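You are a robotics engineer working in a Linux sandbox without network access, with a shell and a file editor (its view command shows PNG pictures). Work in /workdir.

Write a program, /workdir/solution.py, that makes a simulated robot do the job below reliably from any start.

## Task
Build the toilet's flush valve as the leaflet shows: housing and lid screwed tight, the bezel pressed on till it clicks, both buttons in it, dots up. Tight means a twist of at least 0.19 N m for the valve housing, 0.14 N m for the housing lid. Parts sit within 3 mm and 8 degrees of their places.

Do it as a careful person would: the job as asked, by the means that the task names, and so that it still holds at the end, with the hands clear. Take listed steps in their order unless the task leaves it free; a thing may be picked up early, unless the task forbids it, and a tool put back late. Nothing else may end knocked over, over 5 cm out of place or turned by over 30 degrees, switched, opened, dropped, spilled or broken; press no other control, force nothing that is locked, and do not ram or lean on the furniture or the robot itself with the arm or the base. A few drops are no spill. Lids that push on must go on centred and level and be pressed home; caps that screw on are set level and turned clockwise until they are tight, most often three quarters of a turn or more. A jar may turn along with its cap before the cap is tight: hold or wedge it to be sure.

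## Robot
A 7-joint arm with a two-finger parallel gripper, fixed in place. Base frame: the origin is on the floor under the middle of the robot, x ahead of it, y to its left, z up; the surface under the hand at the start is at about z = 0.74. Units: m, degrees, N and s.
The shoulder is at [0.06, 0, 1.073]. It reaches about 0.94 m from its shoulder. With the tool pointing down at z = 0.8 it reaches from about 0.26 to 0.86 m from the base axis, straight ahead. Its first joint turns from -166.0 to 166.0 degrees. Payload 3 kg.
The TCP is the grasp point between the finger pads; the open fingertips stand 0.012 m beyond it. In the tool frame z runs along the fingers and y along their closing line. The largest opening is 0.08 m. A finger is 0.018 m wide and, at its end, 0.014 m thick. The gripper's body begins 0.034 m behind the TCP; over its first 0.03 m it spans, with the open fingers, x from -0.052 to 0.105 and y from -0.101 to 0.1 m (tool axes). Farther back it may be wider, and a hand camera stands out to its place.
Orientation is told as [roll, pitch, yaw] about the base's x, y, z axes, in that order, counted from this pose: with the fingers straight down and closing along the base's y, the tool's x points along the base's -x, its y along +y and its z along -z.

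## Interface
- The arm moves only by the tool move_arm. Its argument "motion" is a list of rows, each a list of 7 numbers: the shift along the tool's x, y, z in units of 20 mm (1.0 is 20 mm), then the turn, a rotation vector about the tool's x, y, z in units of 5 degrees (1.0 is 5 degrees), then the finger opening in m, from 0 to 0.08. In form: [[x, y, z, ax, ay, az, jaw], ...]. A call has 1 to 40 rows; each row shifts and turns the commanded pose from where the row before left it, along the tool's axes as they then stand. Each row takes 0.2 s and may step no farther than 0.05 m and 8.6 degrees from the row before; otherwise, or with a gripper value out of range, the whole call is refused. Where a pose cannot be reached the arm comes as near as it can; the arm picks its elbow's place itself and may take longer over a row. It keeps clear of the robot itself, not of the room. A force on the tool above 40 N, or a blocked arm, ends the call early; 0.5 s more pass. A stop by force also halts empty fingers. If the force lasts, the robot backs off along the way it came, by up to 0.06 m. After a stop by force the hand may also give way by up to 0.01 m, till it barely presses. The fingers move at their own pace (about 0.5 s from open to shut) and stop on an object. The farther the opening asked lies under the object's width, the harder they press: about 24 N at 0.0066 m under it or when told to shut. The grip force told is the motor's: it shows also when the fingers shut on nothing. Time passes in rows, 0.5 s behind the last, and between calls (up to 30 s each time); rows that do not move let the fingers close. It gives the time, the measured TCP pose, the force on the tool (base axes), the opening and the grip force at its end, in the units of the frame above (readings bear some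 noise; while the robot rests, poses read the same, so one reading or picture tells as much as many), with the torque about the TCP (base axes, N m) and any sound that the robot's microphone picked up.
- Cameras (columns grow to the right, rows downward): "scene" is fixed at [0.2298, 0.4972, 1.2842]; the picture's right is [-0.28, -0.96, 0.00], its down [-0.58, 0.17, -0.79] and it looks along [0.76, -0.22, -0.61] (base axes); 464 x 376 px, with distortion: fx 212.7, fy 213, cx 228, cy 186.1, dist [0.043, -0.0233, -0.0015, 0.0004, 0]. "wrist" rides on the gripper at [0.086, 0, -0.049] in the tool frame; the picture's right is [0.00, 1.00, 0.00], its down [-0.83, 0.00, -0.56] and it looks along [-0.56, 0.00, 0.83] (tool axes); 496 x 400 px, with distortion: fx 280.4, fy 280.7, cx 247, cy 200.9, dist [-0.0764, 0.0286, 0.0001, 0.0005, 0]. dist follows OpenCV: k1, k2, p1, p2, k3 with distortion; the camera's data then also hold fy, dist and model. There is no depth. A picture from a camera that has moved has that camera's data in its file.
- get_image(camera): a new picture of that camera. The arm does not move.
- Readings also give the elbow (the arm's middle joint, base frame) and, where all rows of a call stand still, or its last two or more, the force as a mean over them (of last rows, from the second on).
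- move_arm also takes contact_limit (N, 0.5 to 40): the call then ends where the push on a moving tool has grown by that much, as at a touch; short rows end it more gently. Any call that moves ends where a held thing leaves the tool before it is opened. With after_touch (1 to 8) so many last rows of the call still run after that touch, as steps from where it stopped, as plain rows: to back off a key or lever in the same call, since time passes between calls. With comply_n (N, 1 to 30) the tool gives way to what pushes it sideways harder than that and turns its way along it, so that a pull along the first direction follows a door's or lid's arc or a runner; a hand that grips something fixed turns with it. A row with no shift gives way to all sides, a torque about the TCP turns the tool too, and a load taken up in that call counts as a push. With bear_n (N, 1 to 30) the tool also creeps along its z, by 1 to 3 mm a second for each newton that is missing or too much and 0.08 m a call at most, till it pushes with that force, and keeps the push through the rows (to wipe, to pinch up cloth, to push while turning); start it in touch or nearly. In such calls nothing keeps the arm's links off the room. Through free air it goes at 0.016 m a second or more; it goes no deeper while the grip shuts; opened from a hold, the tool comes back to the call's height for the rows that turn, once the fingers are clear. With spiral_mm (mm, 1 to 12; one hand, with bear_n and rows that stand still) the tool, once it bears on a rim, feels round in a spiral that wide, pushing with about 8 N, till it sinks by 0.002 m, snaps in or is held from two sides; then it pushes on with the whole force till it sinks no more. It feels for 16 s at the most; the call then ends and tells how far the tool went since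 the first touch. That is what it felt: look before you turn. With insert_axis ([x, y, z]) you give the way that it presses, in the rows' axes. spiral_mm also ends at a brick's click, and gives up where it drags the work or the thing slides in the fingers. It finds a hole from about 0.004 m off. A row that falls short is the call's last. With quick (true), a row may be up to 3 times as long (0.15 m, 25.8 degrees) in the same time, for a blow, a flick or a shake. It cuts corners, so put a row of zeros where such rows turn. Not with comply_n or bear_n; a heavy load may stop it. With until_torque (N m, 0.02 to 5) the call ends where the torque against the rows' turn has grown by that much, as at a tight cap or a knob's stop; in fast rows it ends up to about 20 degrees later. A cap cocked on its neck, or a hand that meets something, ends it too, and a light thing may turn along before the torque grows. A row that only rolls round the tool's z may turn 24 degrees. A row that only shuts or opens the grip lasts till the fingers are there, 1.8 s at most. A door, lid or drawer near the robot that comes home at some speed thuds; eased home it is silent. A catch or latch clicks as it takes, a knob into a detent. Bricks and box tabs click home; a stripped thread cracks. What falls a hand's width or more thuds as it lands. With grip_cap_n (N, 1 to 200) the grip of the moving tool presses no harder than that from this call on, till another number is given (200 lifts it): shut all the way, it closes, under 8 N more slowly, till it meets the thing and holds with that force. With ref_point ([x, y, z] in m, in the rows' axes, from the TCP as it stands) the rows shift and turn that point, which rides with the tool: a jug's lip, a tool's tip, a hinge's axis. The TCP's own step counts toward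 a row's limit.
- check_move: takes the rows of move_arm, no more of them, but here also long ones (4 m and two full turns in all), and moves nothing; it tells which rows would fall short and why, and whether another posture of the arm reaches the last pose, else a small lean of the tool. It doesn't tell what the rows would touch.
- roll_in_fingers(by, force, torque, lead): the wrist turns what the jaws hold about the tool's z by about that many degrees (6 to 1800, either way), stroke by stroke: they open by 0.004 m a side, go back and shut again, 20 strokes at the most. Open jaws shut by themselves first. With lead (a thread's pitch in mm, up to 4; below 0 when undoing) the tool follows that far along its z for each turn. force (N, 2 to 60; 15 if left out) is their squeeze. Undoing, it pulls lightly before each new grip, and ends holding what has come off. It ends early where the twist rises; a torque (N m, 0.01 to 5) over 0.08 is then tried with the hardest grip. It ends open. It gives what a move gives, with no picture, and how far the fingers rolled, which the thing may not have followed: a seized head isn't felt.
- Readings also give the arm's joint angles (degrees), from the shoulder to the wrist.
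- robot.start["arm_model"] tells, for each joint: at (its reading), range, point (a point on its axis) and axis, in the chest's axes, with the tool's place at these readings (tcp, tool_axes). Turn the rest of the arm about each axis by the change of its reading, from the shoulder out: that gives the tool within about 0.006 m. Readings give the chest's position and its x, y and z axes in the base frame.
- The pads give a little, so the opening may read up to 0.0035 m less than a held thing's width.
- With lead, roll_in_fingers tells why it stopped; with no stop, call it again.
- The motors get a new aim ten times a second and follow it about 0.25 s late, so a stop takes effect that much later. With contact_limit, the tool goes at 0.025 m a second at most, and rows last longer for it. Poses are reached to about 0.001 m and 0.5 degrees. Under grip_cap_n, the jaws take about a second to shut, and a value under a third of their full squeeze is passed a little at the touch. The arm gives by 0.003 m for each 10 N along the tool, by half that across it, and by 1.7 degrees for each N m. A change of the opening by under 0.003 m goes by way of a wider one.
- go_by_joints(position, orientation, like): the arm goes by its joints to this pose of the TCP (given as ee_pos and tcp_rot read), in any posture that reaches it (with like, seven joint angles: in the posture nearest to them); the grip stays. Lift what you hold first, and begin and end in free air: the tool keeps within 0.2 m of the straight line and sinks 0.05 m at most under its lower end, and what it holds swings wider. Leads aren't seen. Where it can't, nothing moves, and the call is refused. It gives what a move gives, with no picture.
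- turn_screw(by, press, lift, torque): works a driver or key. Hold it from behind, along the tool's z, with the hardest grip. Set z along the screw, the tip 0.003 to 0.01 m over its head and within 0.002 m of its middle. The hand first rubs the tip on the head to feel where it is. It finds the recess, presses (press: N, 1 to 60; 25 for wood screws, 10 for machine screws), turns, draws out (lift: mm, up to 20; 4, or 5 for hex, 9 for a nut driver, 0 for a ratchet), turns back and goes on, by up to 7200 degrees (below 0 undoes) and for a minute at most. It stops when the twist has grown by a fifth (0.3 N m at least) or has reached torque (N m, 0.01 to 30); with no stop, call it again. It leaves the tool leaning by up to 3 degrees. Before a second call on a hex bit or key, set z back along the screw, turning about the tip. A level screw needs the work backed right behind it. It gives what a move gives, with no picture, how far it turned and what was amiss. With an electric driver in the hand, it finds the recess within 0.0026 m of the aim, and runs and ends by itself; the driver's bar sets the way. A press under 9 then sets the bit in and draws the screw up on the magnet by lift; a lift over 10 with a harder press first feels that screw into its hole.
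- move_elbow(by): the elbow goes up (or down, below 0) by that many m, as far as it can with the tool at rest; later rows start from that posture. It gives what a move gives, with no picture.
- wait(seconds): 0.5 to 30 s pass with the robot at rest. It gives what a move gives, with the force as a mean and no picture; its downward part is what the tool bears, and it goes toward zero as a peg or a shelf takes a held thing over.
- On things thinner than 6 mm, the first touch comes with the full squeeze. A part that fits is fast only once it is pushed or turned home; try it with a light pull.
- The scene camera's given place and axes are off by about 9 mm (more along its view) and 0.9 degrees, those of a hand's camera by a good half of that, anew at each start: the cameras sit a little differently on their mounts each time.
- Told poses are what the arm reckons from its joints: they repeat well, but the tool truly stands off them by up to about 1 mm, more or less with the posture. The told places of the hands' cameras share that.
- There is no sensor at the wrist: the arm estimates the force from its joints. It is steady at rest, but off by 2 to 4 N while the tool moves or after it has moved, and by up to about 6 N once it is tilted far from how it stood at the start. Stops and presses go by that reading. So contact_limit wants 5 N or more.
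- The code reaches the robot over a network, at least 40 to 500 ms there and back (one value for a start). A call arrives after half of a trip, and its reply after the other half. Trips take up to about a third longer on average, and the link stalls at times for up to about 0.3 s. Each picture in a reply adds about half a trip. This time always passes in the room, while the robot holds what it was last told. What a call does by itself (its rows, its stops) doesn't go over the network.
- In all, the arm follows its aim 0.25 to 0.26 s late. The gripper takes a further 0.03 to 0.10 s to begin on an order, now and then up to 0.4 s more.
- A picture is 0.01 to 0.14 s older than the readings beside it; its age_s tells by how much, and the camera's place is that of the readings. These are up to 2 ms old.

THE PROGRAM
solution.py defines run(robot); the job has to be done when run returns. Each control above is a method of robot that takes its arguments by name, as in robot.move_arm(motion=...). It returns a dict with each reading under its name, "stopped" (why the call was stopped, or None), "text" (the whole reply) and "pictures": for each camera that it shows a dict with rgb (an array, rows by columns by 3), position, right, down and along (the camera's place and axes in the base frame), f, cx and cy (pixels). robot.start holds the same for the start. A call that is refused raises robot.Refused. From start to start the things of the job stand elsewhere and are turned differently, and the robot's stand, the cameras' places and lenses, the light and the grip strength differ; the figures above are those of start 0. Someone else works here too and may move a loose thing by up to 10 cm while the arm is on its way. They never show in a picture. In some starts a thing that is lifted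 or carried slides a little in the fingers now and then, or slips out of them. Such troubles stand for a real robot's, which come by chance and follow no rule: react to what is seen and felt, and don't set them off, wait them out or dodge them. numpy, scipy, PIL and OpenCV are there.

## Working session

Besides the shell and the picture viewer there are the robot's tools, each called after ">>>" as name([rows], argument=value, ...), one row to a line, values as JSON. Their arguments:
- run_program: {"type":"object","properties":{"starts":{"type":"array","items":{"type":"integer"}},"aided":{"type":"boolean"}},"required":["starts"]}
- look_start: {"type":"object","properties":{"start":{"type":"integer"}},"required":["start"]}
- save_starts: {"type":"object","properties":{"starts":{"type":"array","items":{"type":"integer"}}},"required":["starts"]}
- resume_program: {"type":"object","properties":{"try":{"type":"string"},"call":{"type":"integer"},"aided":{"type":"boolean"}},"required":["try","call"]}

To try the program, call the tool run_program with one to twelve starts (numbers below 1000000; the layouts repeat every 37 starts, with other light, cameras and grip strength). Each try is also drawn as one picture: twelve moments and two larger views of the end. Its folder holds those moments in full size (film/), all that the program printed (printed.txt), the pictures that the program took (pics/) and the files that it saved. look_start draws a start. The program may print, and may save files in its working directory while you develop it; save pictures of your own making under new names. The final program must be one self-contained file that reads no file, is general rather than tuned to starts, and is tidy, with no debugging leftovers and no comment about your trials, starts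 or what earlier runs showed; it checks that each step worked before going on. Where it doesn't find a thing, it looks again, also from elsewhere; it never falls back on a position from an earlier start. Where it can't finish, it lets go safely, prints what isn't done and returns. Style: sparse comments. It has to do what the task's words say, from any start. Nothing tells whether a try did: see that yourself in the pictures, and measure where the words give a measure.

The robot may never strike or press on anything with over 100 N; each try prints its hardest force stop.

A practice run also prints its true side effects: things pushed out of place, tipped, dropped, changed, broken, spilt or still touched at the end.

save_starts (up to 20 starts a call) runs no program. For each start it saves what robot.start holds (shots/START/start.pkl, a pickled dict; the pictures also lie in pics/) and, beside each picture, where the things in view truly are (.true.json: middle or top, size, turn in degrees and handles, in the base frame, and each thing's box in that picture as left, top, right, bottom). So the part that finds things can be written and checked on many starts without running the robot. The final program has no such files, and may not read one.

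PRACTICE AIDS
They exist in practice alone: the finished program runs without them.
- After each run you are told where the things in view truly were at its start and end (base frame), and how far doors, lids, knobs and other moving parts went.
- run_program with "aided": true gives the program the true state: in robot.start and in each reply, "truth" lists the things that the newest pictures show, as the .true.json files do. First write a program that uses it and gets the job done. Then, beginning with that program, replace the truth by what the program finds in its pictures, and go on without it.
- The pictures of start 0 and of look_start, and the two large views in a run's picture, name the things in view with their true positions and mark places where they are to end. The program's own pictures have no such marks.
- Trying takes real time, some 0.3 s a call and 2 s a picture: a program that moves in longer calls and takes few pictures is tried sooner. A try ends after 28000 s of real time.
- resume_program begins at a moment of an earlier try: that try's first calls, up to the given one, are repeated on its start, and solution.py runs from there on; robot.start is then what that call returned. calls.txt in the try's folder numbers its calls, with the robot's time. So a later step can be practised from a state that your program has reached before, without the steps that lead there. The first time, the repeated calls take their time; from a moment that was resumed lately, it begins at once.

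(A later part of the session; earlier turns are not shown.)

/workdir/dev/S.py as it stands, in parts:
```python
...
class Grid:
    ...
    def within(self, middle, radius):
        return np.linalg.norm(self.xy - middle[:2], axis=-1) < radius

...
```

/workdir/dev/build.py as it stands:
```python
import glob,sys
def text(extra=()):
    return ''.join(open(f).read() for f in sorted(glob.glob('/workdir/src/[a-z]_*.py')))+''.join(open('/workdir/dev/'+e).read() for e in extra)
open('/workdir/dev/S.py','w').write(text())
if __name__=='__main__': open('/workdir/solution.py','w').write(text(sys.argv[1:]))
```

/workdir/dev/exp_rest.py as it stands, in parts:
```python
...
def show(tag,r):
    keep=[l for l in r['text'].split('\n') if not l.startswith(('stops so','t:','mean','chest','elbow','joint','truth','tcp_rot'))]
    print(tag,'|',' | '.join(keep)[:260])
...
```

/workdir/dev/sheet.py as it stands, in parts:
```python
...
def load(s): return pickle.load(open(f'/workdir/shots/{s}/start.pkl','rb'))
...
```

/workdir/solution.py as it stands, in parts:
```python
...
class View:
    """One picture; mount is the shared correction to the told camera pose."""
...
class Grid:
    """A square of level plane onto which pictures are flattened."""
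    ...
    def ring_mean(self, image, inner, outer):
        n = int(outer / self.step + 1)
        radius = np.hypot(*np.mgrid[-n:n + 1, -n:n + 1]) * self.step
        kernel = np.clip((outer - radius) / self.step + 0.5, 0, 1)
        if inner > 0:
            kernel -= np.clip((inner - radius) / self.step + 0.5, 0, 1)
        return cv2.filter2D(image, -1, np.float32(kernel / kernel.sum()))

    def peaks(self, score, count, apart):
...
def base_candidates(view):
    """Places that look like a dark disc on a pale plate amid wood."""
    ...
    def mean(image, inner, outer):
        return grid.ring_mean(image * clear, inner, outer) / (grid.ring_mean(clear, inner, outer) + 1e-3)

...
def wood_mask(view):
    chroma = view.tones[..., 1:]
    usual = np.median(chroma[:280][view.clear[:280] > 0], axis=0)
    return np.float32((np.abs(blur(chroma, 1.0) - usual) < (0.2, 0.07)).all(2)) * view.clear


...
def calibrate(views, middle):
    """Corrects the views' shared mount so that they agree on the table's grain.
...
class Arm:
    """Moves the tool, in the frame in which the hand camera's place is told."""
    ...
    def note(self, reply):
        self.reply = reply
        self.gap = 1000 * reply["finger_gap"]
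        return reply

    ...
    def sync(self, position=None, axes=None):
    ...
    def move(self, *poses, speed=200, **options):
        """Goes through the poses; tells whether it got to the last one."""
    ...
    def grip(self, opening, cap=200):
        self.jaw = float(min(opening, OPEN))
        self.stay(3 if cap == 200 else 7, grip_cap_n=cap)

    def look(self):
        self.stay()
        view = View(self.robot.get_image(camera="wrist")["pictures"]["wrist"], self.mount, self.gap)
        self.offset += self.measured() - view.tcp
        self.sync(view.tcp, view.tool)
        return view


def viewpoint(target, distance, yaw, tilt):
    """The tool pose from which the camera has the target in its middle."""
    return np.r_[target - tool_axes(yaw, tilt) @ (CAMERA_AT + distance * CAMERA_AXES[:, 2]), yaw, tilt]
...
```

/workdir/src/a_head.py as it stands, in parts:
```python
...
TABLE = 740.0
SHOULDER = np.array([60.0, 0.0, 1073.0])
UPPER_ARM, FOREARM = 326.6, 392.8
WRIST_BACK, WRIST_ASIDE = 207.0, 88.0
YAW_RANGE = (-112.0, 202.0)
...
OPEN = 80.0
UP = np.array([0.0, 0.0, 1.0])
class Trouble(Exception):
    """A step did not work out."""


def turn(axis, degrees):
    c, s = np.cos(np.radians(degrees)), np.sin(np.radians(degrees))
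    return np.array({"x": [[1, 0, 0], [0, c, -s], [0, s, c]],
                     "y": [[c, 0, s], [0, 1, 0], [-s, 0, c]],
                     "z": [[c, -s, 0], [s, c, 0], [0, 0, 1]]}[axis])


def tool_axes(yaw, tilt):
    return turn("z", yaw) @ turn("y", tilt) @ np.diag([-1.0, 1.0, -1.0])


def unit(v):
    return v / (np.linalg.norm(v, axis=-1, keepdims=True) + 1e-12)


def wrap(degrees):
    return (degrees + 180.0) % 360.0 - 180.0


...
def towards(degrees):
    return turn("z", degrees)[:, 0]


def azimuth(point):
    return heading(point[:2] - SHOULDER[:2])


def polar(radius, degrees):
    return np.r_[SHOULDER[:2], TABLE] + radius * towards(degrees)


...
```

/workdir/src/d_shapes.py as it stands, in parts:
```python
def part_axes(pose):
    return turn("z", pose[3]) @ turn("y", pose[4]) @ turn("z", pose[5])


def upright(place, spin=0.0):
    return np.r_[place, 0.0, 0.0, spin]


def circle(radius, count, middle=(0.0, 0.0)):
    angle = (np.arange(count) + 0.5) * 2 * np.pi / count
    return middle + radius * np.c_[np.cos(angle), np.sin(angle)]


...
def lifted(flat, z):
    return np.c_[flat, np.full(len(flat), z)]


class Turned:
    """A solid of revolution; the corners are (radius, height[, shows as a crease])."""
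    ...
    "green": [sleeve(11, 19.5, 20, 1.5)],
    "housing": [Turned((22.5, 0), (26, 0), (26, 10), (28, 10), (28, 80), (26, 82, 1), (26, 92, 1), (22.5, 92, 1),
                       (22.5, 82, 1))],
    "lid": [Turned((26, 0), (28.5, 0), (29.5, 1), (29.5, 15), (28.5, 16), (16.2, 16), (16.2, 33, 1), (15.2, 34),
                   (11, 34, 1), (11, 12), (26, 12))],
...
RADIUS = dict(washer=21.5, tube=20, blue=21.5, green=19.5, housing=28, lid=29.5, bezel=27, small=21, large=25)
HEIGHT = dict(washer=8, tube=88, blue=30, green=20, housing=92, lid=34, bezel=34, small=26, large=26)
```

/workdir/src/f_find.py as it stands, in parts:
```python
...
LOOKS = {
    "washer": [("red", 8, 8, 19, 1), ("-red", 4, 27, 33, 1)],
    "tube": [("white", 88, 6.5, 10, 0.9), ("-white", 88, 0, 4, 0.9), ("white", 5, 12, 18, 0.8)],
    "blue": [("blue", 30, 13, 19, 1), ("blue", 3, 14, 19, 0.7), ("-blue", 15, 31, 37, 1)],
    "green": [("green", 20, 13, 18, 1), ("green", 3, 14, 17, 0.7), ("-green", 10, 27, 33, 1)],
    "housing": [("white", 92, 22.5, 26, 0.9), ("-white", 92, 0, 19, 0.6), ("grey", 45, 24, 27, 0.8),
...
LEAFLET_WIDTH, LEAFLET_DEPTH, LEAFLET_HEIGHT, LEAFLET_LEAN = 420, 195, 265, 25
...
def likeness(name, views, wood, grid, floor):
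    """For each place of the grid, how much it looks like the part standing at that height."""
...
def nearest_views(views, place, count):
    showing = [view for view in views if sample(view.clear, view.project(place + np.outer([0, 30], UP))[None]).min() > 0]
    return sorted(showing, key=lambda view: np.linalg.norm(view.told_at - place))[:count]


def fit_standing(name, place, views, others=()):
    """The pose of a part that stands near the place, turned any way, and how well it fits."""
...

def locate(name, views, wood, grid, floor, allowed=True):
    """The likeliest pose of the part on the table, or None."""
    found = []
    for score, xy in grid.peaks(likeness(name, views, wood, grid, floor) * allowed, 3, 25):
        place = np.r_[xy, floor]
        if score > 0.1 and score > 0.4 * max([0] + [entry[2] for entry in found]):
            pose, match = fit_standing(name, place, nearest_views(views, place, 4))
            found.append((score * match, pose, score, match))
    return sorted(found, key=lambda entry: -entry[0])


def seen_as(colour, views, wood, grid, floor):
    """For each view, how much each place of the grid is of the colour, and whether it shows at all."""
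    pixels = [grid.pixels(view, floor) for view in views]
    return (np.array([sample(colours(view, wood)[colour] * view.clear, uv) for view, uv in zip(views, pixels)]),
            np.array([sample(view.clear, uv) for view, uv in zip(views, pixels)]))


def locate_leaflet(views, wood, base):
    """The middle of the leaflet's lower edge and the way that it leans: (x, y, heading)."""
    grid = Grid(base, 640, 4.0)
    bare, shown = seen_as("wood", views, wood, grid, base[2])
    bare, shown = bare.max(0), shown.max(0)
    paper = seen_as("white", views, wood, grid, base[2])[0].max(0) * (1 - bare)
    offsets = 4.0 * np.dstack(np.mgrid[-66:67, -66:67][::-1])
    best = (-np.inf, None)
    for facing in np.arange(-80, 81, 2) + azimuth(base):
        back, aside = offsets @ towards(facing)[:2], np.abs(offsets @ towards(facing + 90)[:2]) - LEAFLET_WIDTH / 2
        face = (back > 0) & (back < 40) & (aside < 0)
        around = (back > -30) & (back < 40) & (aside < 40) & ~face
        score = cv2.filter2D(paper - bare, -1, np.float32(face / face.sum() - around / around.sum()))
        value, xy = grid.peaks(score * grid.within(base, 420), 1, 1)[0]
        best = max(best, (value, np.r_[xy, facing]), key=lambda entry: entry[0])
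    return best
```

View /workdir/view/a.png

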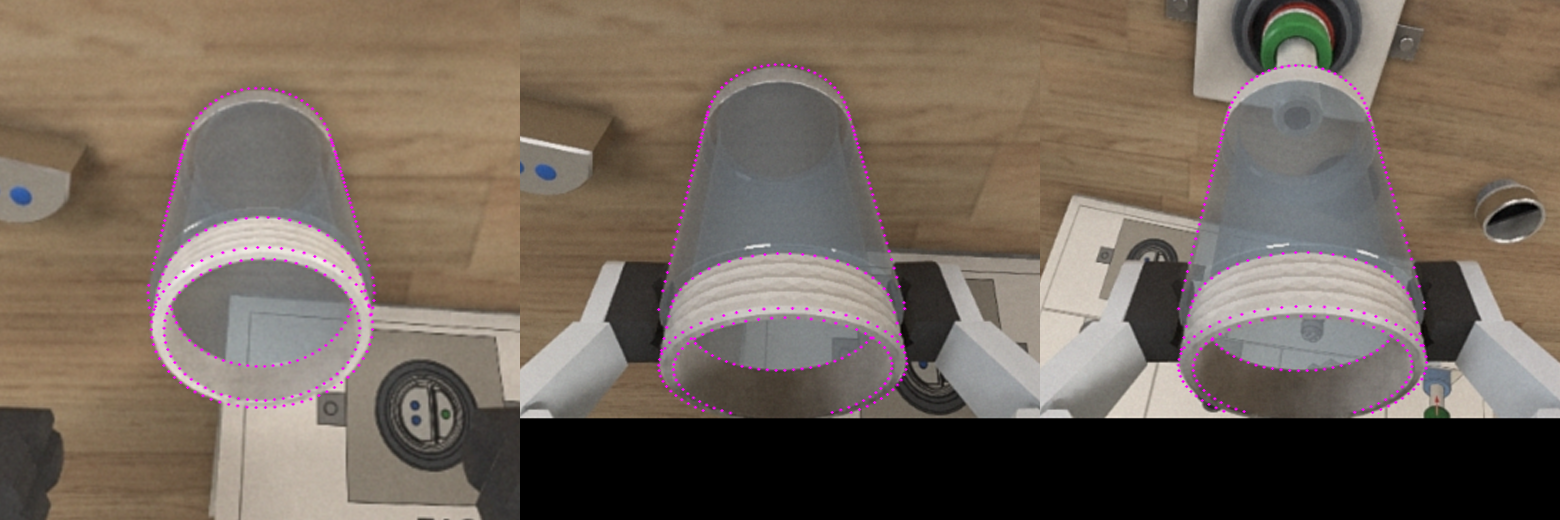

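```bash
cd /workdir; python3 - <<'E'
import re
s=open('src/d_shapes.py').read()
a=s.index('    "housing": [Turned('); b=s.index('    "lid": [')
s=s[:a]+'''    "housing": [Turned((22.5, 0), (28, 0), (28, 11, 1), (28, 80.25), (25.45, 80.25, 1), (25.45, 91.75, 1),
                       (22.5, 91.75, 1), (22.5, 80.25, 1))],
'''+s[b:]
open('src/d_shapes.py','w').write(s)
s=open('src/f_find.py').read()
a=s.index('def locate(name'); b=s.index('def seen_as')
s=s[:a]+'''def locate(name, views, wood, grid, floor, allowed):
    """The pose of the part if the views show it standing on the table, else None."""
    best, most = None, 0.16
    for score, xy in grid.peaks(likeness(name, views, wood, grid, floor) * allowed, 3, 25):
        if 0.7 * score > most:
            place = np.r_[xy, floor]
            pose, match = fit_standing(name, place, nearest_views(views, place, 3))
            if score * match > most and match > 0.25:
                best, most = pose, score * match
    return best


'''+s[b:]
s=s.replace("""        best = max(best, (value, np.r_[xy, facing]), key=lambda entry: entry[0])
    return best""","""        best = max(best, (value, np.r_[xy, facing]), key=lambda entry: entry[0])
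    return best[1]""").replace("best = (-np.inf, None)","best = (0.9, None)")
open('src/f_find.py','w').write(s)
E
cat > src/h_plan.py <<'E'


def held_pose(hold, tool):
    """Where a part is that sits in the fingers as hold says, when the tool is at that pose."""
    return np.r_[tool[:3] + tool_axes(*tool[3:]) @ hold[:3], tool[3], tool[4] + hold[4], hold[5]]


def hold_of(part, tool):
    """How a part sits in the fingers; its pose must be told from the tool's yaw."""
    return np.r_[(part[:3] - tool[:3]) @ tool_axes(*tool[3:]), 0, part[4] - tool[4], part[5]]


def tool_for(hold, place, yaw):
    """The tool pose that stands the held part upright at the place."""
    return np.r_[place - tool_axes(yaw, -hold[4]) @ hold[:3], yaw, -hold[4]]


def raised(pose, by):
    return pose + by * np.eye(len(pose))[2]


def yaws(place, wanted=None):
    """The tool's yaws that the wrist allows at a place: a spread, or those that equal the wanted one."""
    low, high = azimuth(place) + YAW_RANGE
    if wanted is None:
        return list(azimuth(place) + np.arange(-100, 195, 10))
    return [yaw for yaw in [low + (wanted - low) % 360] if yaw < high]


def arm_points(tool):
    way = tool_axes(*tool[3:])[:, 2]
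    flange = tool[:3] - WRIST_BACK * way
    back = SHOULDER - flange
    wrist = flange + WRIST_ASIDE * unit(back - (back @ way) * way)
    span, out = np.linalg.norm(wrist - SHOULDER), unit(wrist - SHOULDER)
    ahead = min((UPPER_ARM ** 2 - FOREARM ** 2 + span ** 2) / (2 * span), UPPER_ARM)
    return flange, wrist, SHOULDER + ahead * out + np.sqrt(UPPER_ARM ** 2 - ahead ** 2) * unit(UP - out[2] * out)


def spare_reach(tool):
    span = np.linalg.norm(arm_points(tool)[1] - SHOULDER)
    in_range = YAW_RANGE[0] - 4 < tool[3] - azimuth(tool) < YAW_RANGE[1] + 4
    return min(UPPER_ARM + FOREARM - 3 - span, span - 215) if in_range else -1.0


def cylinder(radius, low, high):
    rings = [circle(radius, int(radius) + 2), circle(radius / 2, 8)]
    return np.concatenate([lifted(ring, z) for z in np.linspace(low, high, int((high - low) / 8) + 2) for ring in rings])


def clearance(tool, gap, points, floor, load=None):
    """The least distance from the hand, the forearm and a held (name, hold) to the points and the table."""
    axes = tool_axes(*tool[3:])
    local = (points - tool[:3]) @ axes
    local[:, 1] = np.abs(local[:, 1])
    body = [((-52, 0, -125), (32, 102, -34)), ((32, 0, -85), (106, 28, -34))]
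    fingers = [((-10, gap / 2, -9), (10, gap / 2 + 17, 12)), ((-11, gap / 2, -36), (11, gap / 2 + 32, -9))]
    distances = [np.linalg.norm(local - np.clip(local, *box), axis=1).min() for box in body + fingers]
    distances += [tool[2] + np.min(np.array(box) * axes[2], axis=0).sum() - floor + 4 for box in body]
    flange, wrist, elbow = arm_points(tool)
    for start, end, radius in ((tool[:3] - 135 * axes[:, 2], flange - 45 * axes[:, 2], 58),
                               (flange, wrist, 60), (wrist, elbow, 70)):
        share = np.clip((points - start) @ (end - start) / np.sum((end - start) ** 2), 0, 1)
        distances += [np.linalg.norm(points - start - np.outer(share, end - start), axis=1).min() - radius,
                      min(start[2], end[2]) - radius - floor]
    if load:
        name, part = load[0], held_pose(load[1], tool)
        x, y, z = ((points - part[:3]) @ part_axes(part)).T
        distances.append(np.hypot(np.maximum(np.hypot(x, y) - RADIUS[name], 0), z - np.clip(z, 0, HEIGHT[name])).min())
    return min(distances)


def poses_along(corners):
    for start, end in zip(corners, corners[1:]):
        steps = int(max(np.linalg.norm(end[:3] - start[:3]) / 15, np.abs(end[3:] - start[3:]).max() / 7)) + 1
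        yield from np.linspace(start, end, steps + 1)[1:]


def routes(start, goal, floor):
    """Ways from one tool pose to another, the low and short ones first."""
    def at(pose, z):
        return np.r_[pose[:2], z, pose[3:]]

    way, top = goal[:2] - start[:2], max(start[2], goal[2])
    for low in np.arange(start[2], goal[2] - 30, 30):
        for before in (80, 120, 160):
            foot = np.r_[goal[:2] - before * unit(way), low, goal[3:]]
            if np.linalg.norm(way) > before:
                yield [at(start, low), foot, at(foot, goal[2]), goal]
    for z in np.arange(top, max(top + 1, floor + 330), 30):
        first, last = at(start, z), at(goal, z)
        hub = np.r_[polar(540, azimuth(first + last - SHOULDER[[0, 1, 2, 0, 0]]))[:2], z]
        yield [first, last, goal]
        yield [first, np.r_[hub, start[3:]], np.r_[hub, goal[3:]], last, goal]
E
cat > src/i_bench.py <<'E'


class Bench:
    """Knows where things are, looks for them and moves the arm among them."""

    def __init__(self, robot):
        self.robot, self.arm = robot, Arm(robot)
        self.floor, self.wood, self.base, self.leaflet = TABLE, None, None, None
        self.loose, self.built, self.load = {}, {}, None

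    def overview(self, middle):
        near = [viewpoint(polar(500, middle + aside), 380, middle + 2 * aside, 20) for aside in (38, 0, -38)]
        far = [viewpoint(polar(750, middle + aside), 380, middle + aside, 12) for aside in (-30, 0, 30)]
        beyond = [viewpoint(polar(770, middle + aside), 380, middle + aside + 180, 25) for aside in (30, 0, -30)]
        return near + far + beyond

    def outskirts(self, middle):
        return [viewpoint(polar(radius, middle + aside), 370, middle + aside + yaw, 22)
                for radius, yaw, asides in ((430, 0, (-75, -50, -20, 20, 50, 75)), (660, 90, (60, 35, 12, -12, -35, -60)))
                for aside in asides]

    def tour(self, poses):
        views = []
        for pose in poses:
            if self.leaflet is None:
                self.arm.move(pose)
            elif not self.travel(pose, must=False):
                continue
            views.append(self.arm.look())
        return views

    def base_in(self, views):
        score, xy = max((found for view in views for found in base_candidates(view)), key=lambda found: found[0])
        return np.r_[xy, self.floor] if score > 0.28 else None

    def survey(self):
        arm, pictures = self.arm, self.robot.start["pictures"]
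        base = self.base_in([View(pictures["scene"]), View(pictures["wrist"], gap=arm.gap)])
        arm.look()
        arm.move(np.r_[arm.pose[:2], max(arm.pose[2], TABLE + 290), arm.pose[3:]])
        middle = azimuth(arm.pose if base is None else base)
        views = self.tour(self.overview(middle))
        base = self.base_in(views)
        if base is None:
            views += self.tour(self.outskirts(middle))
            base = self.base_in(views)
        if base is None:
            raise Trouble("the base plate is not to be seen")
        arm.move(viewpoint(base, 380, azimuth(base) + 175, 20))
        close = self.tour([viewpoint(base + 15 * UP, distance, azimuth(base) + yaw, tilt)
                           for distance, yaw, tilt in ((280, 175, 10), (240, 90, 15), (220, 0, 0), (240, -90, 15))])
        views += close
        self.floor = base[2] = calibrate(views, base) or TABLE
        self.wood = np.median(np.concatenate([view.tones[wood_mask(view) > 0] for view in views]), axis=0)
        self.base, match = fit(["base"], upright(base), close, (14, 14, 0, 0, 0, 0), search=(0, 1))
        if match < 0.3:
            raise Trouble("the base plate is not seen clearly")
        self.base = max((fit(["base", "plate"], upright(self.base[:3], spin), close, (1, 1, 0, 0, 0, 6), search=(5,))
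                         for spin in azimuth(base) + np.arange(-84, 90, 12)), key=lambda found: found[1])[0]
        self.leaflet = locate_leaflet(views, self.wood, base)
        if self.leaflet is None:
            self.leaflet = np.r_[(base + 170 * towards(self.base[5]))[:2], self.base[5]]
        self.table = Grid(polar(550, azimuth(base)), 700, 2.0)
        self.bare = seen_as("wood", views, self.wood, self.table, self.floor)[0].max(0)
        self.notice(LOOKS, views, self.table)

    def notice(self, names, views, grid):
        """Notes where the views show the named parts standing, and returns those that they show."""
        back, aside = np.moveaxis((grid.xy - self.leaflet[:2]) @ turn("z", self.leaflet[2])[:2, :2], -1, 0)
        allowed = (back < 0) | (np.abs(aside) > LEAFLET_WIDTH / 2)
        allowed &= grid.within(SHOULDER, 950) & ~grid.within(self.base, 70)
        found = {name: locate(name, views, self.wood, grid, self.floor, allowed) for name in names}
        found = {name: pose for name, pose in found.items() if pose is not None}
        self.loose.update(found)
        return found

    def search(self, name, near=None):
        """Looks for a part: about where it was, then over the table, then farther out."""
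        self.loose.pop(name, None)
        rounds = [self.overview(azimuth(self.base)), self.outskirts(azimuth(self.base))]
        if near is not None:
            spot = polar(min(np.linalg.norm(near[:2] - SHOULDER[:2]), 760), azimuth(near))
            rounds.insert(0, [viewpoint(spot, 350, azimuth(spot) + yaw, 22) for yaw in (0, 90, 180)])
        for poses in rounds:
            views = self.tour(poses)
            if views and name in self.notice({name, *self.loose}, views, self.table):
                return
        raise Trouble(f"the {name} is not to be found")

    def obstacles(self, *but):
        plate = lifted(np.mgrid[-65:66:10, -85:86:10].reshape(2, -1).T, 12)
        clouds = [(self.base, np.concatenate([plate, cylinder(42, 12, 30), cylinder(5, 30, 85)]))]
        clouds += [(pose, cylinder(11 if name == "tube" and name in self.built else RADIUS[name], 0, HEIGHT[name]))
                   for name, pose in {**self.loose, **self.built}.items() if name not in but]
        aside, up = np.mgrid[-1:1:36j, 0:LEAFLET_HEIGHT:22j].reshape(2, -1)
        face = np.c_[up * np.tan(np.radians(LEAFLET_LEAN)) - 5, aside * (LEAFLET_WIDTH / 2 + 5), up]
        prop = np.c_[LEAFLET_DEPTH - face[:, 0] / 2, face[:, 1:]][::2]
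        clouds.append((upright(np.r_[self.leaflet[:2], self.floor], self.leaflet[2]), np.r_[face, prop]))
        return np.concatenate([pose[:3] + points @ part_axes(pose).T for pose, points in clouds])

    def travel(self, goal, must=True):
        """Moves to a pose by a way that keeps clear of everything known."""
        arm, points = self.arm, self.obstacles()

        def room(pose):
            return clearance(pose, arm.gap, points, self.floor, self.load)

        margin = min(15, room(arm.pose) - 1, room(goal) - 1)
        reach = min(0, spare_reach(arm.pose) - 1)
        for route in routes(arm.pose, goal, self.floor) if room(goal) > 0 else ():
            if all(spare_reach(pose) > reach and room(pose) > margin for pose in poses_along([arm.pose] + route)):
                if arm.move(*route, speed=150 if self.load else 220):
                    return True
                break
        if must:
            raise Trouble("the arm did not get where it should")
        return False
E
cat > src/j_job.py <<'E'


# How far over its foot each part is gripped, and how wide it is there.
GRIP_HEIGHT = dict(washer=13.5, tube=73, blue=29, green=19, housing=80, lid=13.5, bezel=31, small=29, large=29)
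WIDTH = dict(washer=43, tube=21, blue=43, green=39, housing=56, lid=59, bezel=54, small=37.4, large=42.6)
# Heights of each part's foot over the table: where it meets the valve, where it is let go, where it ends.
HEIGHTS = dict(washer=(85, 41, 30), tube=(85, 38, 38), blue=(126, 66, 43), green=(126, 76, 73),
               housing=(126, 26, 20), lid=(126, 106.8, 100), bezel=(134, 118, 118), small=(152, 138, 138),
               large=(164, 138, 138))
# Along the bezel's x: a button's origin from the bezel's middle, and its flat ends from that origin.
BUTTONS = dict(small=(-15.0, 5.6), large=(10.2, -8.2))
HOVER = 65


class Job(Bench):
    """Picks the parts up and fits them."""

    def seat(self, name):
        spin = self.built["bezel"][5] if name in BUTTONS else self.base[5] - 90
        middle = self.built["bezel"][:3] + BUTTONS[name][0] * towards(spin) if name in BUTTONS else self.base
        return upright(np.r_[middle[:2], self.floor + HEIGHTS[name][2]], spin)

    def around(self, *but):
        return [("base", self.base)] + [entry for entry in self.built.items() if entry[0] not in but]

    def fitting_yaws(self, name, hold):
        """The yaws at which the hand has room to fit a part that it holds so, the best first."""
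        seat, points, rated = self.seat(name), self.obstacles(name, *self.built), []
        points = points[np.linalg.norm(points[:, :2] - seat[:2], axis=1) > 45]
        for yaw in yaws(seat, seat[5] - hold[5] if name == "bezel" or name in BUTTONS else None):
            tool = tool_for(hold, np.r_[seat[:2], self.floor + HEIGHTS[name][1]], yaw)
            room = clearance(tool, WIDTH[name] + 16, points, self.floor)
            if room > 5 and spare_reach(tool) > 0:
                rated.append((abs(yaw - self.arm.pose[3]) / 10 - min(room, 30), yaw))
        return [yaw for _, yaw in sorted(rated)]

    def grasps(self, name, any_way):
        """Tool poses that would grip a part, each with the width to expect and a cost."""
        part = self.loose[name]
        outward = towards(azimuth(part))
        ways = [(yaw, part[:3], WIDTH[name], abs(yaw - azimuth(part) - 30) / 25) for yaw in yaws(part)]
        if name in BUTTONS:
            ends = part[:3] + BUTTONS[name][1] * towards(part[5])
            ways = [(yaw, ends, WIDTH[name], 0) for half in (0, 180) for yaw in yaws(part, part[5] + half)]
            ways += [(yaw, part[:3], 15 + 10 * (name == "large"), 2 + abs(askew) / 2)
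                     for side in (90, 270) for askew in range(-36, 37, 6) if any_way
                     for yaw in yaws(part, part[5] + side + askew)]
        for yaw, place, width, cost in ways:
            for tilt in (0, -15, 15, 25, 30, 35, 40, 45) if any_way else (0,):
                lowest = 1.5 + 12 * np.cos(np.radians(tilt)) + 9 * abs(np.sin(np.radians(tilt)))
                for short in (0, 5) if tilt > 25 and name != "washer" else (0,):
                    tcp = place + max(GRIP_HEIGHT[name], lowest) * UP - short * outward
                    yield np.r_[tcp, yaw, tilt], width, cost + abs(tilt) / 5 + short

    def best_grasp(self, name, any_way, *ignoring):
        points, best = self.obstacles(name, *ignoring), (np.inf, None)
        part = self.loose[name]
        for tool, width, cost in sorted(self.grasps(name, any_way), key=lambda grasp: grasp[2]):
            reach = min(spare_reach(tool), spare_reach(raised(tool, HOVER)))
            cost += max(0, 12 - reach)
            if reach < (0 if any_way else 6) or cost >= best[0]:
                continue
            jaw = min(OPEN, WIDTH[name] + 16)
            room = min(clearance(raised(tool, by), jaw, points, self.floor) for by in (0, HOVER / 2, HOVER))
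            cost += max(0, 20 - room)
            hold = hold_of(np.r_[part[:3], tool[3], 0, part[5] - tool[3]], tool)
            if room > 5 and cost < best[0] and (any_way or self.fitting_yaws(name, hold)):
                best = cost, (tool, width)
        return best[1]

    def pick(self, name, any_way=False):
        """Lifts a part; returns False if it has no grasp of the kind asked for."""
        arm = self.arm
        for _ in range(6):
            if name not in self.loose:
                self.search(name)
            grasp, before = self.best_grasp(name, any_way), self.loose[name]
            if grasp is None:
                return False
            tool, width = grasp
            arm.grip(WIDTH[name] + 16)
            self.travel(raised(tool, HOVER))
            if name not in self.notice(self.loose, [arm.look()], Grid(before, 130, 2.0)):
                self.search(name, before)
                continue
            shift = self.loose[name][:3] - before[:3]
            tool = tool + np.r_[shift, wrap(self.loose[name][5] - before[5]) * (name in BUTTONS), 0]
            room = clearance(tool, arm.gap, self.obstacles(name), self.floor)
            if np.linalg.norm(shift) > 10 or abs(tool[3] - arm.pose[3]) > 12 or room < 3:
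                continue
            arm.move(raised(tool, HOVER - 10))
            if arm.move(tool, contact_limit=12) and self.close_on(name, width):
                self.carry(raised(arm.pose, 20), speed=60)
                return True
            arm.grip(WIDTH[name] + 16)
            arm.move(raised(arm.pose, HOVER))
        raise Trouble(f"the {name} could not be gripped")

    def close_on(self, name, width):
        arm, part = self.arm, self.loose[name]
        oriented = name == "bezel" or name in BUTTONS

        def refit(pose, spin):
            return fit([name], pose, [arm.look()], (4, 4, 0, 0, 0, spin * oriented), search=(0, 1, 5)[:2 + oriented])

        seen, match = refit(np.r_[part[:3], arm.pose[3], 0, part[5] - arm.pose[3]], 4)
        if match < 0.18:
            return False
        arm.move(arm.pose + np.r_[seen[:3] - part[:3], 0, 0], contact_limit=12)
        arm.grip(0)
        if not width - 5 < arm.gap < (width + 2 if width == WIDTH[name] else WIDTH[name]):
            return False
        seen = refit(seen, 4 if width == WIDTH[name] else 40)[0]
        self.load = name, hold_of(seen, arm.pose)
        del self.loose[name]
        return True

    def check_hold(self):
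        """Raises Slipped if the fingers are empty."""
        if self.arm.gap < 8:
            name, self.load = self.load[0], None
            raise Slipped(f"the {name} slipped out")

    def carry(self, *poses, **options):
        arrived = self.arm.move(*poses, **options)
        self.check_hold()
        return arrived

    def bring(self, goal):
        arrived = self.travel(goal, must=False)
        self.check_hold()
        if not arrived:
            raise Trouble(f"the {self.load[0]} could not be brought to its place")

    def look_at_hold(self):
        """Takes a picture and notes how the held part now sits in the fingers."""
        view = self.arm.look()
        self.check_hold()
        name, hold = self.load
        expected, spin = held_pose(hold, self.arm.pose), 5 * (name == "bezel")
        seen, match = fit([name], expected, [view], (2, 2, 2, 0, 3, spin))
        self.load = name, hold_of(seen, self.arm.pose)
        return view, seen

    def let_go(self, rise):
        self.arm.grip(min(self.arm.gap + 14, OPEN))
        self.load = None
        self.arm.move(raised(self.arm.pose, rise), speed=100)

    def free_spots(self, start):
        """Bare places of the table within easy reach, the nearest to start and the base first."""
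        grid = self.table
        free = (grid.ring_mean(self.bare, 0, 70) > 0.9) & grid.within(SHOULDER, 700) & ~grid.within(SHOULDER, 400)
        spots, points = lifted(grid.xy[::10, ::10][free[::10, ::10]], self.floor), self.obstacles()
        reach = np.where(points[:, 2] > self.floor + 40, 125, 70)
        cost = [np.linalg.norm(spot - start[:3]) + np.linalg.norm(spot - self.base[:3]) / 2
                + 10 * max(0, (reach - np.linalg.norm(points[:, :2] - spot[:2], axis=1)).max()) for spot in spots]
        return spots[np.argsort(cost)]

    def set_down(self):
        """Stands the held part on a free spot, turned so that it can be taken up again."""
        arm, (name, hold), points = self.arm, self.load, self.obstacles()
        for spot in self.free_spots(arm.pose)[:200]:
            same = arm.pose[3] + azimuth(spot) - azimuth(arm.pose)
            options = sorted(yaws(spot), key=lambda yaw: abs(yaw - same))
            if name == "bezel" or name in BUTTONS:
                options.sort(key=lambda yaw: abs(wrap(yaw + hold[5] - self.seat(name)[5])) > 60)
            for yaw in options:
                tool = tool_for(hold, spot, yaw)
                if spare_reach(tool) > 10 and clearance(tool, OPEN, points, self.floor, self.load) > 8:
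                    self.bring(raised(tool, 20))
                    self.look_at_hold()
                    self.carry(raised(tool_for(self.load[1], spot, yaw), -1), contact_limit=7)
                    self.loose[name] = upright(spot, yaw + self.load[1][5])
                    return self.let_go(HOVER)
        raise Trouble(f"there is no room to put the {name} down")

    def fetch(self, name):
        """Takes a part with the fingers straight down, first moving it or what is in its way."""
        for _ in range(4):
            if self.pick(name):
                return
            if not self.pick(name, any_way=True):
                blocking = [other for other in self.loose if other != name and self.best_grasp(name, True, other)]
                if not any(self.pick(other, any_way=True) for other in blocking):
                    break
            self.set_down()
        raise Trouble(f"the {name} is out of reach")

    def line_up(self, name):
        """Holds the part just over its place, by what the pictures show of both."""
        arm, seat = self.arm, self.seat(name)
        place = np.r_[seat[:2], self.floor + HEIGHTS[name][0] + 10]
        choices = self.fitting_yaws(name, self.load[1])
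        if not choices:
            raise Trouble(f"there is no room to fit the {name}")
        yaw = choices[0]
        self.bring(tool_for(self.load[1], place, yaw))
        for _ in range(4):
            view, seen = self.look_at_hold()
            mark = "bezel" if name in BUTTONS else "base"
            known = dict(self.around())[mark]
            found, match = fit([mark], known, [view], (1, 1, 0, 0, 0, 0), self.around(mark)[1:] + [(name, seen)])
            if match > 0.2:
                place[:2] = seat[:2] + found[:2] - known[:2]
            if name == "bezel" or name in BUTTONS:
                yaw += wrap(seat[5] - self.load[1][5] - yaw)
            goal = tool_for(self.load[1], place, yaw)
            settled = np.linalg.norm(goal[:3] - arm.pose[:3]) < 0.6 and np.abs(goal[3:] - arm.pose[3:]).max() < 1
            self.carry(goal, speed=50)
            if settled:
                break

    def foot(self):
        return held_pose(self.load[1], self.arm.pose)[2] - self.floor

    def insert(self, name):
        """Lowers the held part onto the valve as far as the hand goes with it."""
        arm, (entry, release, final) = self.arm, HEIGHTS[name]
        rests = name not in ("washer", "blue", "green")
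        for aside in (0, 0, 0.8, -0.8):
            self.line_up(name)
            top = arm.pose + np.r_[aside * towards(arm.pose[3]), 0, 0]
            self.carry(top, raised(top, release - 3 * rests - self.foot()), speed=40, contact_limit=12)
            if self.foot() < release + 2:
                return
            self.carry(top, speed=50)
        raise Trouble(f"the {name} does not go on")

    def inspect(self, name):
        """Looks at a fitted part from two sides; returns its pose, or None if it is not on the valve."""
        seat = self.seat(name)
        first = np.clip(self.arm.pose[3], *(azimuth(seat) + YAW_RANGE))
        second = first + (100 if first < azimuth(seat) + 45 else -100)
        height = self.floor + max(HEIGHTS[name][0], HEIGHTS[name][2] + HEIGHT[name]) + 35
        views = self.tour([np.r_[seat[:2], height, yaw, 0] for yaw in (first, second)])
        spin = 8 * (name == "bezel" or name in BUTTONS)
        pose, match = fit([name], seat, views, (1.5, 1.5, 12, 0, 0, spin), self.around(name), (2, 5)[:1 + (spin > 0)])
        return pose if match > 0.2 else None

    def screw(self, name):
        """Turns a part clockwise till the pads slip on it under a light grip."""
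        arm = self.arm
        for _ in range(4):
            height = arm.pose[2] if self.load is None else self.floor + self.foot() + GRIP_HEIGHT[name]
            arm.grip(WIDTH[name] + 12)
            self.load = None
            arm.move(np.r_[self.base[:2], height, arm.pose[3], 0])
            arm.grip(0, cap=15)
            arm.note(self.robot.roll_in_fingers(by=900, force=14, lead=4))
            arm.jaw = WIDTH[name] + 12
            arm.sync()
            arm.look()
            arm.move(np.r_[self.base[:2], arm.pose[2], azimuth(self.base) + 90, 0])
            arm.grip(0, cap=15)
            twists = []
            for _ in range(14):
                arm.move(arm.pose + (0, 0, 0, -6, 0))
                twists.append(arm.reply["torque"][2])
            arm.grip(WIDTH[name] + 12)
            if np.mean(twists[4:]) > 0.25:
                return
        raise Trouble(f"the {name} does not get tight")

    def press(self, name):
        arm = self.arm
        arm.grip(38)
        self.load = None

    def add(self, name):
        self.fetch(name)
        self.insert(name)
        if name in ("housing", "lid"):
            self.screw(name)
        self.let_go(max(HEIGHTS[name][0], HEIGHTS[name][2] + HEIGHT[name]) + 35 + self.floor - self.arm.pose[2])
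        self.built[name] = self.seat(name)
        pose = self.inspect(name)
        if pose is None or abs(pose[2] - self.seat(name)[2]) > 2.5:
            print(name, "not seated", None if pose is None else (pose - self.seat(name)).round(1))
        if name == "bezel" and pose is not None:
            self.built[name] = pose


def run(robot):
    job = Job(robot)
    job.survey()
    for name in HEIGHTS:
        for _ in range(4):
            try:
                job.add(name)
                break
            except Slipped:
                job.arm.grip(OPEN)
                job.search(name, job.arm.pose)
E
python3 - <<'E'
s=open('/workdir/src/a_head.py').read()
s=s.replace('''    """A step did not work out."""
''','''    """A step did not work out."""


class Slipped(Trouble):
    """A part left the fingers."""
''')
open('/workdir/src/a_head.py','w').write(s)
E
cat > dev/x_log.py <<'E'


import time as _time, pickle as _pickle, traceback as _tb, sys as _sys
np.set_printoptions(suppress=True, linewidth=200, precision=2)
_LOG=open('log.txt','w'); _N=[0]; _FITS=[]
def _log(*a): print(*a,file=_LOG,flush=True)
class _Robot:
    def __init__(s,r): s._r=r; s.start=r.start
    def __getattr__(s,n):
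        f=getattr(s._r,n)
        def g(**k):
            r=f(**k); _N[0]+=1
            if n=='get_image': return r
            o={a:b for a,b in k.items() if a!='motion'}
            still=n=='move_arm' and not np.any(np.array(k['motion'])[:,:6])
            ex=[l for l in r['text'].split('\n') if l.split(':')[0] not in('t','ee_pos','tcp_rot','wrist_force','torque','finger_gap','grasp_force','joint angles','elbow','chest position','chest axes','mean force') and l.strip()]
            if not(still and not o and not ex):
                _log(f'  #{_N[0]} t={r.get("t",0):.0f}',n if n!='move_arm' else ('stay' if still else f'mv{len(k["motion"])}'),o or '',(1000*np.array(r['ee_pos'])).round(1),np.round(r['tcp_rot']),'F',np.round(r['wrist_force']),'Tz',r['torque'][2],'gap',round(1000*r['finger_gap'],1),r['grasp_force'],' | '.join(ex)[:300])
            return r
        return g
_fit=fit
def fit(names,pose,views,slack,others=(),search=()):
    p,q=_fit(names,pose,views,slack,others,search); c=_sys._getframe(1).f_code.co_name
    if c not in('fit_standing','<listcomp>','<genexpr>'):
        _log(f'    fit@{c} #{_N[0]}',names,'d',p-pose,f'q={q:.2f}')
        _FITS.append((c,names,np.array(pose),p,q,[(v.n,v.gap) for v in views],slack,list(others),search))
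    return p,q
_look=Arm.look
def _lk(s):
    v=_look(s); v.n=_N[0]; return v
Arm.look=_lk
def _wrap(cls,n):
    f=getattr(cls,n)
    def g(s,*a,**k):
        _log('>',n,*[x for x in a if isinstance(x,(str,bool))],k or ''); r=f(s,*a,**k)
        if n=='notice': _log('    noticed',*[f'{a}{b[[0,1,5]].round(1)}' for a,b in r.items()])
        if n=='survey': _log('    base',s.base,'leaflet',s.leaflet,'mount',s.arm.mount,'cpu',_time.process_time())
        return r
    setattr(cls,n,g)
for _n in 'survey notice search pick set_down insert inspect screw press add right reseat'.split():
    if hasattr(Job,_n): _wrap(Job,_n)
_init=Job.__init__; _JOB=[]
def _i(s,r): _init(s,r); _JOB.append(s)
Job.__init__=_i
_run=run
def run(robot):
    try: _run(_Robot(robot))
    except Exception: _log(_tb.format_exc()); print(_tb.format_exc()[-300:])
    j=_JOB[0]; _log('end cpu',_time.process_time())
    _pickle.dump(dict(fits=_FITS,mount=j.arm.mount,floor=j.floor,wood=j.wood,base=j.base,leaflet=j.leaflet,loose=j.loose,built=j.built),open('state.pkl','wb'))
E
cd dev; python3 build.py x_log.py; python3 -c "import ast;ast.parse(open('../solution.py').read())"
```

```text
(no output)
```

>>> run_program(starts=[3])

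```text
start 3: the program ran to its end; ended at 565 s after 309 calls; force stops 0; side effects: fv bezel is still touched; picture: runs/012_start3/film.png
truly, at the start (base frame, m): seal washer middle [0.725, 0.175, 0.744], turned 167.0 degrees; overflow tube middle [0.674, 0.271, 0.784], turned 20.0 degrees; blue float middle [0.512, 0.252, 0.755], turned 67.0 degrees; green float middle [0.618, -0.144, 0.75], turned -101.0 degrees; large flush button middle [0.717, -0.034, 0.753], turned 72.0 degrees; small flush button middle [0.507, 0.416, 0.753], turned 48.0 degrees; valve housing middle [0.473, 0.097, 0.786], turned -161.0 degrees; housing lid middle [0.779, -0.194, 0.757], turned 167.0 degrees; button bezel middle [0.752, 0.332, 0.757], turned 112.0 degrees
truly, at the end (base frame, m): seal washer middle [0.6, 0.1, 0.774], turned 142.0 degrees; blue float middle [0.6, 0.099, 0.798], turned 69.0 degrees; green float middle [0.6, 0.099, 0.823], turned -96.0 degrees; large flush button middle [0.717, -0.034, 0.753], turned 72.0 degrees; small flush button middle [0.507, 0.416, 0.753], turned 48.0 degrees; valve housing middle [0.6, 0.1, 0.806], turned 16.0 degrees; housing lid middle [0.6, 0.1, 0.857], turned 163.0 degrees; button bezel middle [0.6, 0.099, 0.901], turned -90.0 degrees; leaflet middle [0.926, 0.105, 0.873], turned -87.0 degrees
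  _log('>',n,*[x for x in a if isinstance(x,(str,bool))],k or ''); r=f(s,*a,**k)
                                                                       ~^^^^^^^^^^
  File "solution.py", line 1060, in insert
    raise Trouble(f"the {name} does not go on")
<run_path>.Trouble: the bezel does not go on
```

```bash
cd /workdir/runs/012_start3; ls; grep -v "^  #" log.txt | cut -c1-170 | head -70; echo; awk '/> screw housing/,/> inspect housing/' log.txt | cut -c1-260 | head -30
```

```text
calls.txt
film
film.png
log.txt
pics
printed.txt
solution.py
state.pkl
> survey 
    fit@survey #43 ['base'] d [ 6.94  3.82 -0.    0.    0.    0.  ] q=0.54
> notice 
    noticed washer[723.6 174.3   0. ] tube[673.3 270.4   0. ] blue[511.1 251.8   0. ] green[ 616.5 -144.1    0. ] housing[472.3  96.7   0. ] lid[ 777.7 -194.2    0. ] bez
    base [598.97  99.81 740.88   0.     0.     0.17] leaflet [832.   100.     4.23] mount [ 0.34  1.73  3.11  0.68 -0.14  0.47] cpu 42.266955967
> add washer 
> pick washer 
> notice 
    noticed washer[723.9 174.8   0. ]
    fit@refit #51 ['washer'] d [ 0.3  -0.08 -0.    0.    0.    0.  ] q=0.62
    fit@refit #55 ['washer'] d [ 0.08  0.01 -0.    0.    0.    0.  ] q=0.67
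> insert washer 
    fit@look_at_hold #59 ['washer'] d [ 0.12 -0.07 -0.1   0.   -0.04 -0.  ] q=0.71
    fit@line_up #59 ['base'] d [ 0.32  0.09 -0.    0.    0.    0.  ] q=0.48
    fit@look_at_hold #62 ['washer'] d [ 0.02  0.   -0.01  0.    0.   -0.  ] q=0.71
    fit@line_up #62 ['base'] d [ 0.53  0.37 -0.    0.    0.    0.  ] q=0.49
> inspect washer 
    fit@inspect #72 ['washer'] d [ 0.09  0.8  -0.    0.    0.    0.  ] q=0.63
> add tube 
> pick tube 
> notice 
    noticed tube[673.6 271.    0. ] bezel[751.3 331.2 111.6]
    fit@refit #80 ['tube'] d [ 0.27  0.15  0.   -0.    0.   -0.  ] q=0.38
    fit@refit #84 ['tube'] d [ 0.49  0.28  0.   -0.    0.   -0.  ] q=0.34
> insert tube 
    fit@look_at_hold #88 ['tube'] d [-0.43 -0.56 -0.42  0.    0.98  0.  ] q=0.55
    fit@line_up #88 ['base'] d [-0.04  0.14  0.   -0.   -0.   -0.  ] q=0.44
    fit@look_at_hold #91 ['tube'] d [ 0.04 -0.01 -0.15  0.    0.19  0.  ] q=0.53
    fit@line_up #91 ['base'] d [ 0.14  0.22  0.   -0.   -0.   -0.  ] q=0.44
> inspect tube 
    fit@inspect #101 ['tube'] d [-0.16  0.62 -0.01  0.   -0.    0.  ] q=0.55
> add blue 
> pick blue 
> notice 
    noticed blue[511.2 252.    0. ]
    fit@refit #109 ['blue'] d [ 0.04  0.22 -0.    0.    0.    0.  ] q=0.68
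    fit@refit #113 ['blue'] d [ 0.94  1.84  0.   -0.   -0.   -0.  ] q=0.24
> insert blue 
    fit@look_at_hold #117 ['blue'] d [-0.85 -1.47  1.06 -0.    0.08 -0.  ] q=0.79
    fit@line_up #117 ['base'] d [-0.14  0.11 -0.    0.   -0.    0.  ] q=0.45
    fit@look_at_hold #120 ['blue'] d [-0.02 -0.03  0.01 -0.    0.02  0.  ] q=0.80
    fit@line_up #120 ['base'] d [ 0.01  0.16 -0.    0.   -0.    0.  ] q=0.45
> inspect blue 
    fit@inspect #130 ['blue'] d [ 0.03  0.43  0.81 -0.   -0.   -0.  ] q=0.40
> add green 
> pick green 
> notice 
    noticed green[ 616.9 -143.5    0. ]
    fit@refit #138 ['green'] d [ 0.04  0.11 -0.    0.    0.    0.  ] q=0.72
    fit@refit #142 ['green'] d [ 0.44  0.68  0.   -0.   -0.   -0.  ] q=0.59
> insert green 
    fit@look_at_hold #146 ['green'] d [-0.33 -0.15  0.25  0.    0.05  0.  ] q=0.80
    fit@line_up #146 ['base'] d [ 0.14  0.14  0.   -0.   -0.   -0.  ] q=0.41
    fit@look_at_hold #149 ['green'] d [-0.02 -0.04  0.02  0.    0.01  0.  ] q=0.75
    fit@line_up #149 ['base'] d [ 0.07  0.32  0.   -0.   -0.   -0.  ] q=0.43
> inspect green 
    fit@inspect #159 ['green'] d [ 0.04  0.25 -0.22 -0.    0.   -0.  ] q=0.68
> add housing 
> pick housing 
> notice 
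    noticed housing[472.3  96.9   0. ]
    fit@refit #167 ['housing'] d [-0.11  0.05 -0.    0.   -0.    0.  ] q=0.32
    fit@refit #171 ['housing'] d [ 0.2   0.16 -0.    0.   -0.    0.  ] q=0.34
> insert housing 
    fit@look_at_hold #175 ['housing'] d [ 0.52  0.35 -0.23 -0.   -0.36 -0.  ] q=0.31
    fit@line_up #175 ['base'] d [ 0.09  0.21  0.   -0.   -0.   -0.  ] q=0.46
> screw housing 
> inspect housing 
    fit@inspect #208 ['housing'] d [-0.04  0.22  0.1  -0.    0.   -0.  ] q=0.56
> add lid 

> screw housing 
  #178 t=264 stay {'grip_cap_n': 200} [599.5  99.3 847.1] [-0.  0. 40.] F [ 2. -1.  0.] Tz 0.01 gap 68.2 0.0 joints allow a turn about the tool's z of: [190.0, -220.0]
  #179 t=264 mv1  [599.5  99.3 847.1] [-0.  0. 40.] F [ 2. -1.  0.] Tz 0.01 gap 68.2 0.1 joints allow a turn about the tool's z of: [190.0, -220.0]
  #180 t=267 stay {'grip_cap_n': 15} [599.5  99.3 847.1] [-0.  0. 40.] F [ 2. -1.  0.] Tz 0.05 gap 55.6 12.2 joints allow a turn about the tool's z of: [190.0, -220.0]
  #181 t=331 roll_in_fingers {'by': 900, 'force': 14, 'lead': 4} [599.4 100.2 841.9] [  0.   0. 116.] F [2. 0. 1.] Tz -0.04 gap 70.7 0.0 fingers rolled: 580.0 | strokes: 8 | stopped: it turns too hard, or the strokes slip, at about 1.23 N m
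  #182 t=332 stay  [599.4 100.2 841.9] [  0.   0. 116.] F [2. 0. 1.] Tz -0.04 gap 67.8 0.0 joints allow a turn about the tool's z of: [260.0, -140.0]
  #184 t=334 mv2  [599.4  99.7 841.7] [  0.  -0. 100.] F [ 0. -1.  0.] Tz -0.09 gap 67.8 0.0 joints allow a turn about the tool's z of: [250.0, -160.0]
  #185 t=337 stay {'grip_cap_n': 15} [599.7  99.7 841.8] [  0.  -0. 100.] F [ 0. -1.  1.] Tz -0.09 gap 55.1 11.7 joints allow a turn about the tool's z of: [250.0, -160.0]
  #186 t=338 mv1  [600.   99.7 842.1] [ 0. -0. 95.] F [ 2. -0.  1.] Tz -0.11 gap 54.7 12.1 joints allow a turn about the tool's z of: [240.0, -160.0]
  #187 t=339 mv1  [600.  100.2 842.1] [ 0. -0. 90.] F [2. 1. 0.] Tz 0.25 gap 55.4 15.4 joints allow a turn about the tool's z of: [240.0, -170.0]
  #188 t=340 mv1  [599.8  99.1 842. ] [ 0. -0. 83.] F [1. 0. 0.] Tz 0.3 gap 55.8 16.1 joints allow a turn about the tool's z of: [230.0, -180.0]
  #189 t=341 mv1  [599.8  99.3 842. ] [ 0. -0. 77.] F [1. 0. 1.] Tz 0.11 gap 55.4 14.5 joints allow a turn about the tool's z of: [220.0, -180.0]
  #190 t=342 mv1  [599.7  99.3 842. ] [ 0. -0. 71.] F [ 2. -1.  2.] Tz 0.45 gap 54.7 13.0 joints allow a turn about the tool's z of: [220.0, -190.0]
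  #191 t=342 mv1  [599.6  99.2 841.9] [ 0. -0. 65.] F [ 3. -2.  1.] Tz 0.35 gap 55.4 15.4 joints allow a turn about the tool's z of: [210.0, -190.0]
  #192 t=343 mv1  [599.8  99.6 842. ] [ 0. -0. 59.] F [2. 0. 1.] Tz 0.34 gap 55.8 15.7 joints allow a turn about the tool's z of: [210.0, -200.0]
  #193 t=344 mv1  [599.5  99.2 842. ] [ 0. -0. 53.] F [ 1. -0.  1.] Tz 0.13 gap 55.3 13.8 joints allow a turn about the tool's z of: [200.0, -210.0]
  #194 t=345 mv1  [599.7  99.6 842.1] [ 0. -0. 47.] F [ 1. -1.  1.] Tz 0.41 gap 55.1 13.0 joints allow a turn about the tool's z of: [190.0, -210.0]
  #195 t=346 mv1  [599.6  99.5 842.1] [ 0. -0. 41.] F [ 2. -1.  0.] Tz 0.31 gap 55.6 15.5 joints allow a turn about the tool's z of: [190.0, -220.0]
  #196 t=347 mv1  [599.5  99.5 842.1] [ 0.  0. 35.] F [2. 0. 2.] Tz 0.24 gap 55.6 15.8 joints allow a turn about the tool's z of: [180.0, -220.0]
  #197 t=348 mv1  [599.6  99.6 842.1] [ 0. -0. 29.] F [ 2. -1. -0.] Tz 0.18 gap 55.1 12.7 joints allow a turn about the tool's z of: [180.0, -230.0]
  #198 t=349 mv1  [599.6  99.6 842.2] [ 0. -0. 23.] F [2. 0. 2.] Tz 0.46 gap 55.3 13.9 joints allow a turn about the tool's z of: [170.0, -240.0]
  #199 t=350 mv1  [599.7  99.6 842.3] [ 0. -0. 17.] F [ 3. -1.  1.] Tz 0.33 gap 55.6 15.6 joints allow a turn about the tool's z of: [160.0, -240.0]
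  #200 t=351 stay {'grip_cap_n': 200} [599.7  99.6 842.3] [ 0. -0. 16.] F [ 3. -1.  2.] Tz 0.07 gap 67.7 0.0 joints allow a turn about the tool's z of: [160.0, -240.0]
  #201 t=353 stay {'grip_cap_n': 200} [599.7  99.6 842.3] [ 0. -0. 16.] F [ 3. -1.  2.] Tz 0.07 gap 79.6 0.0 joints allow a turn about the tool's z of: [160.0, -240.0]
  #202 t=354 mv3  [599.   99.1 900.9] [ 0. -0. 16.] F [ 1. -1. -1.] Tz 0.1 gap 79.6 0.1 joints allow a turn about the tool's z of: [160.0, -210.0]
> inspect housing 
```

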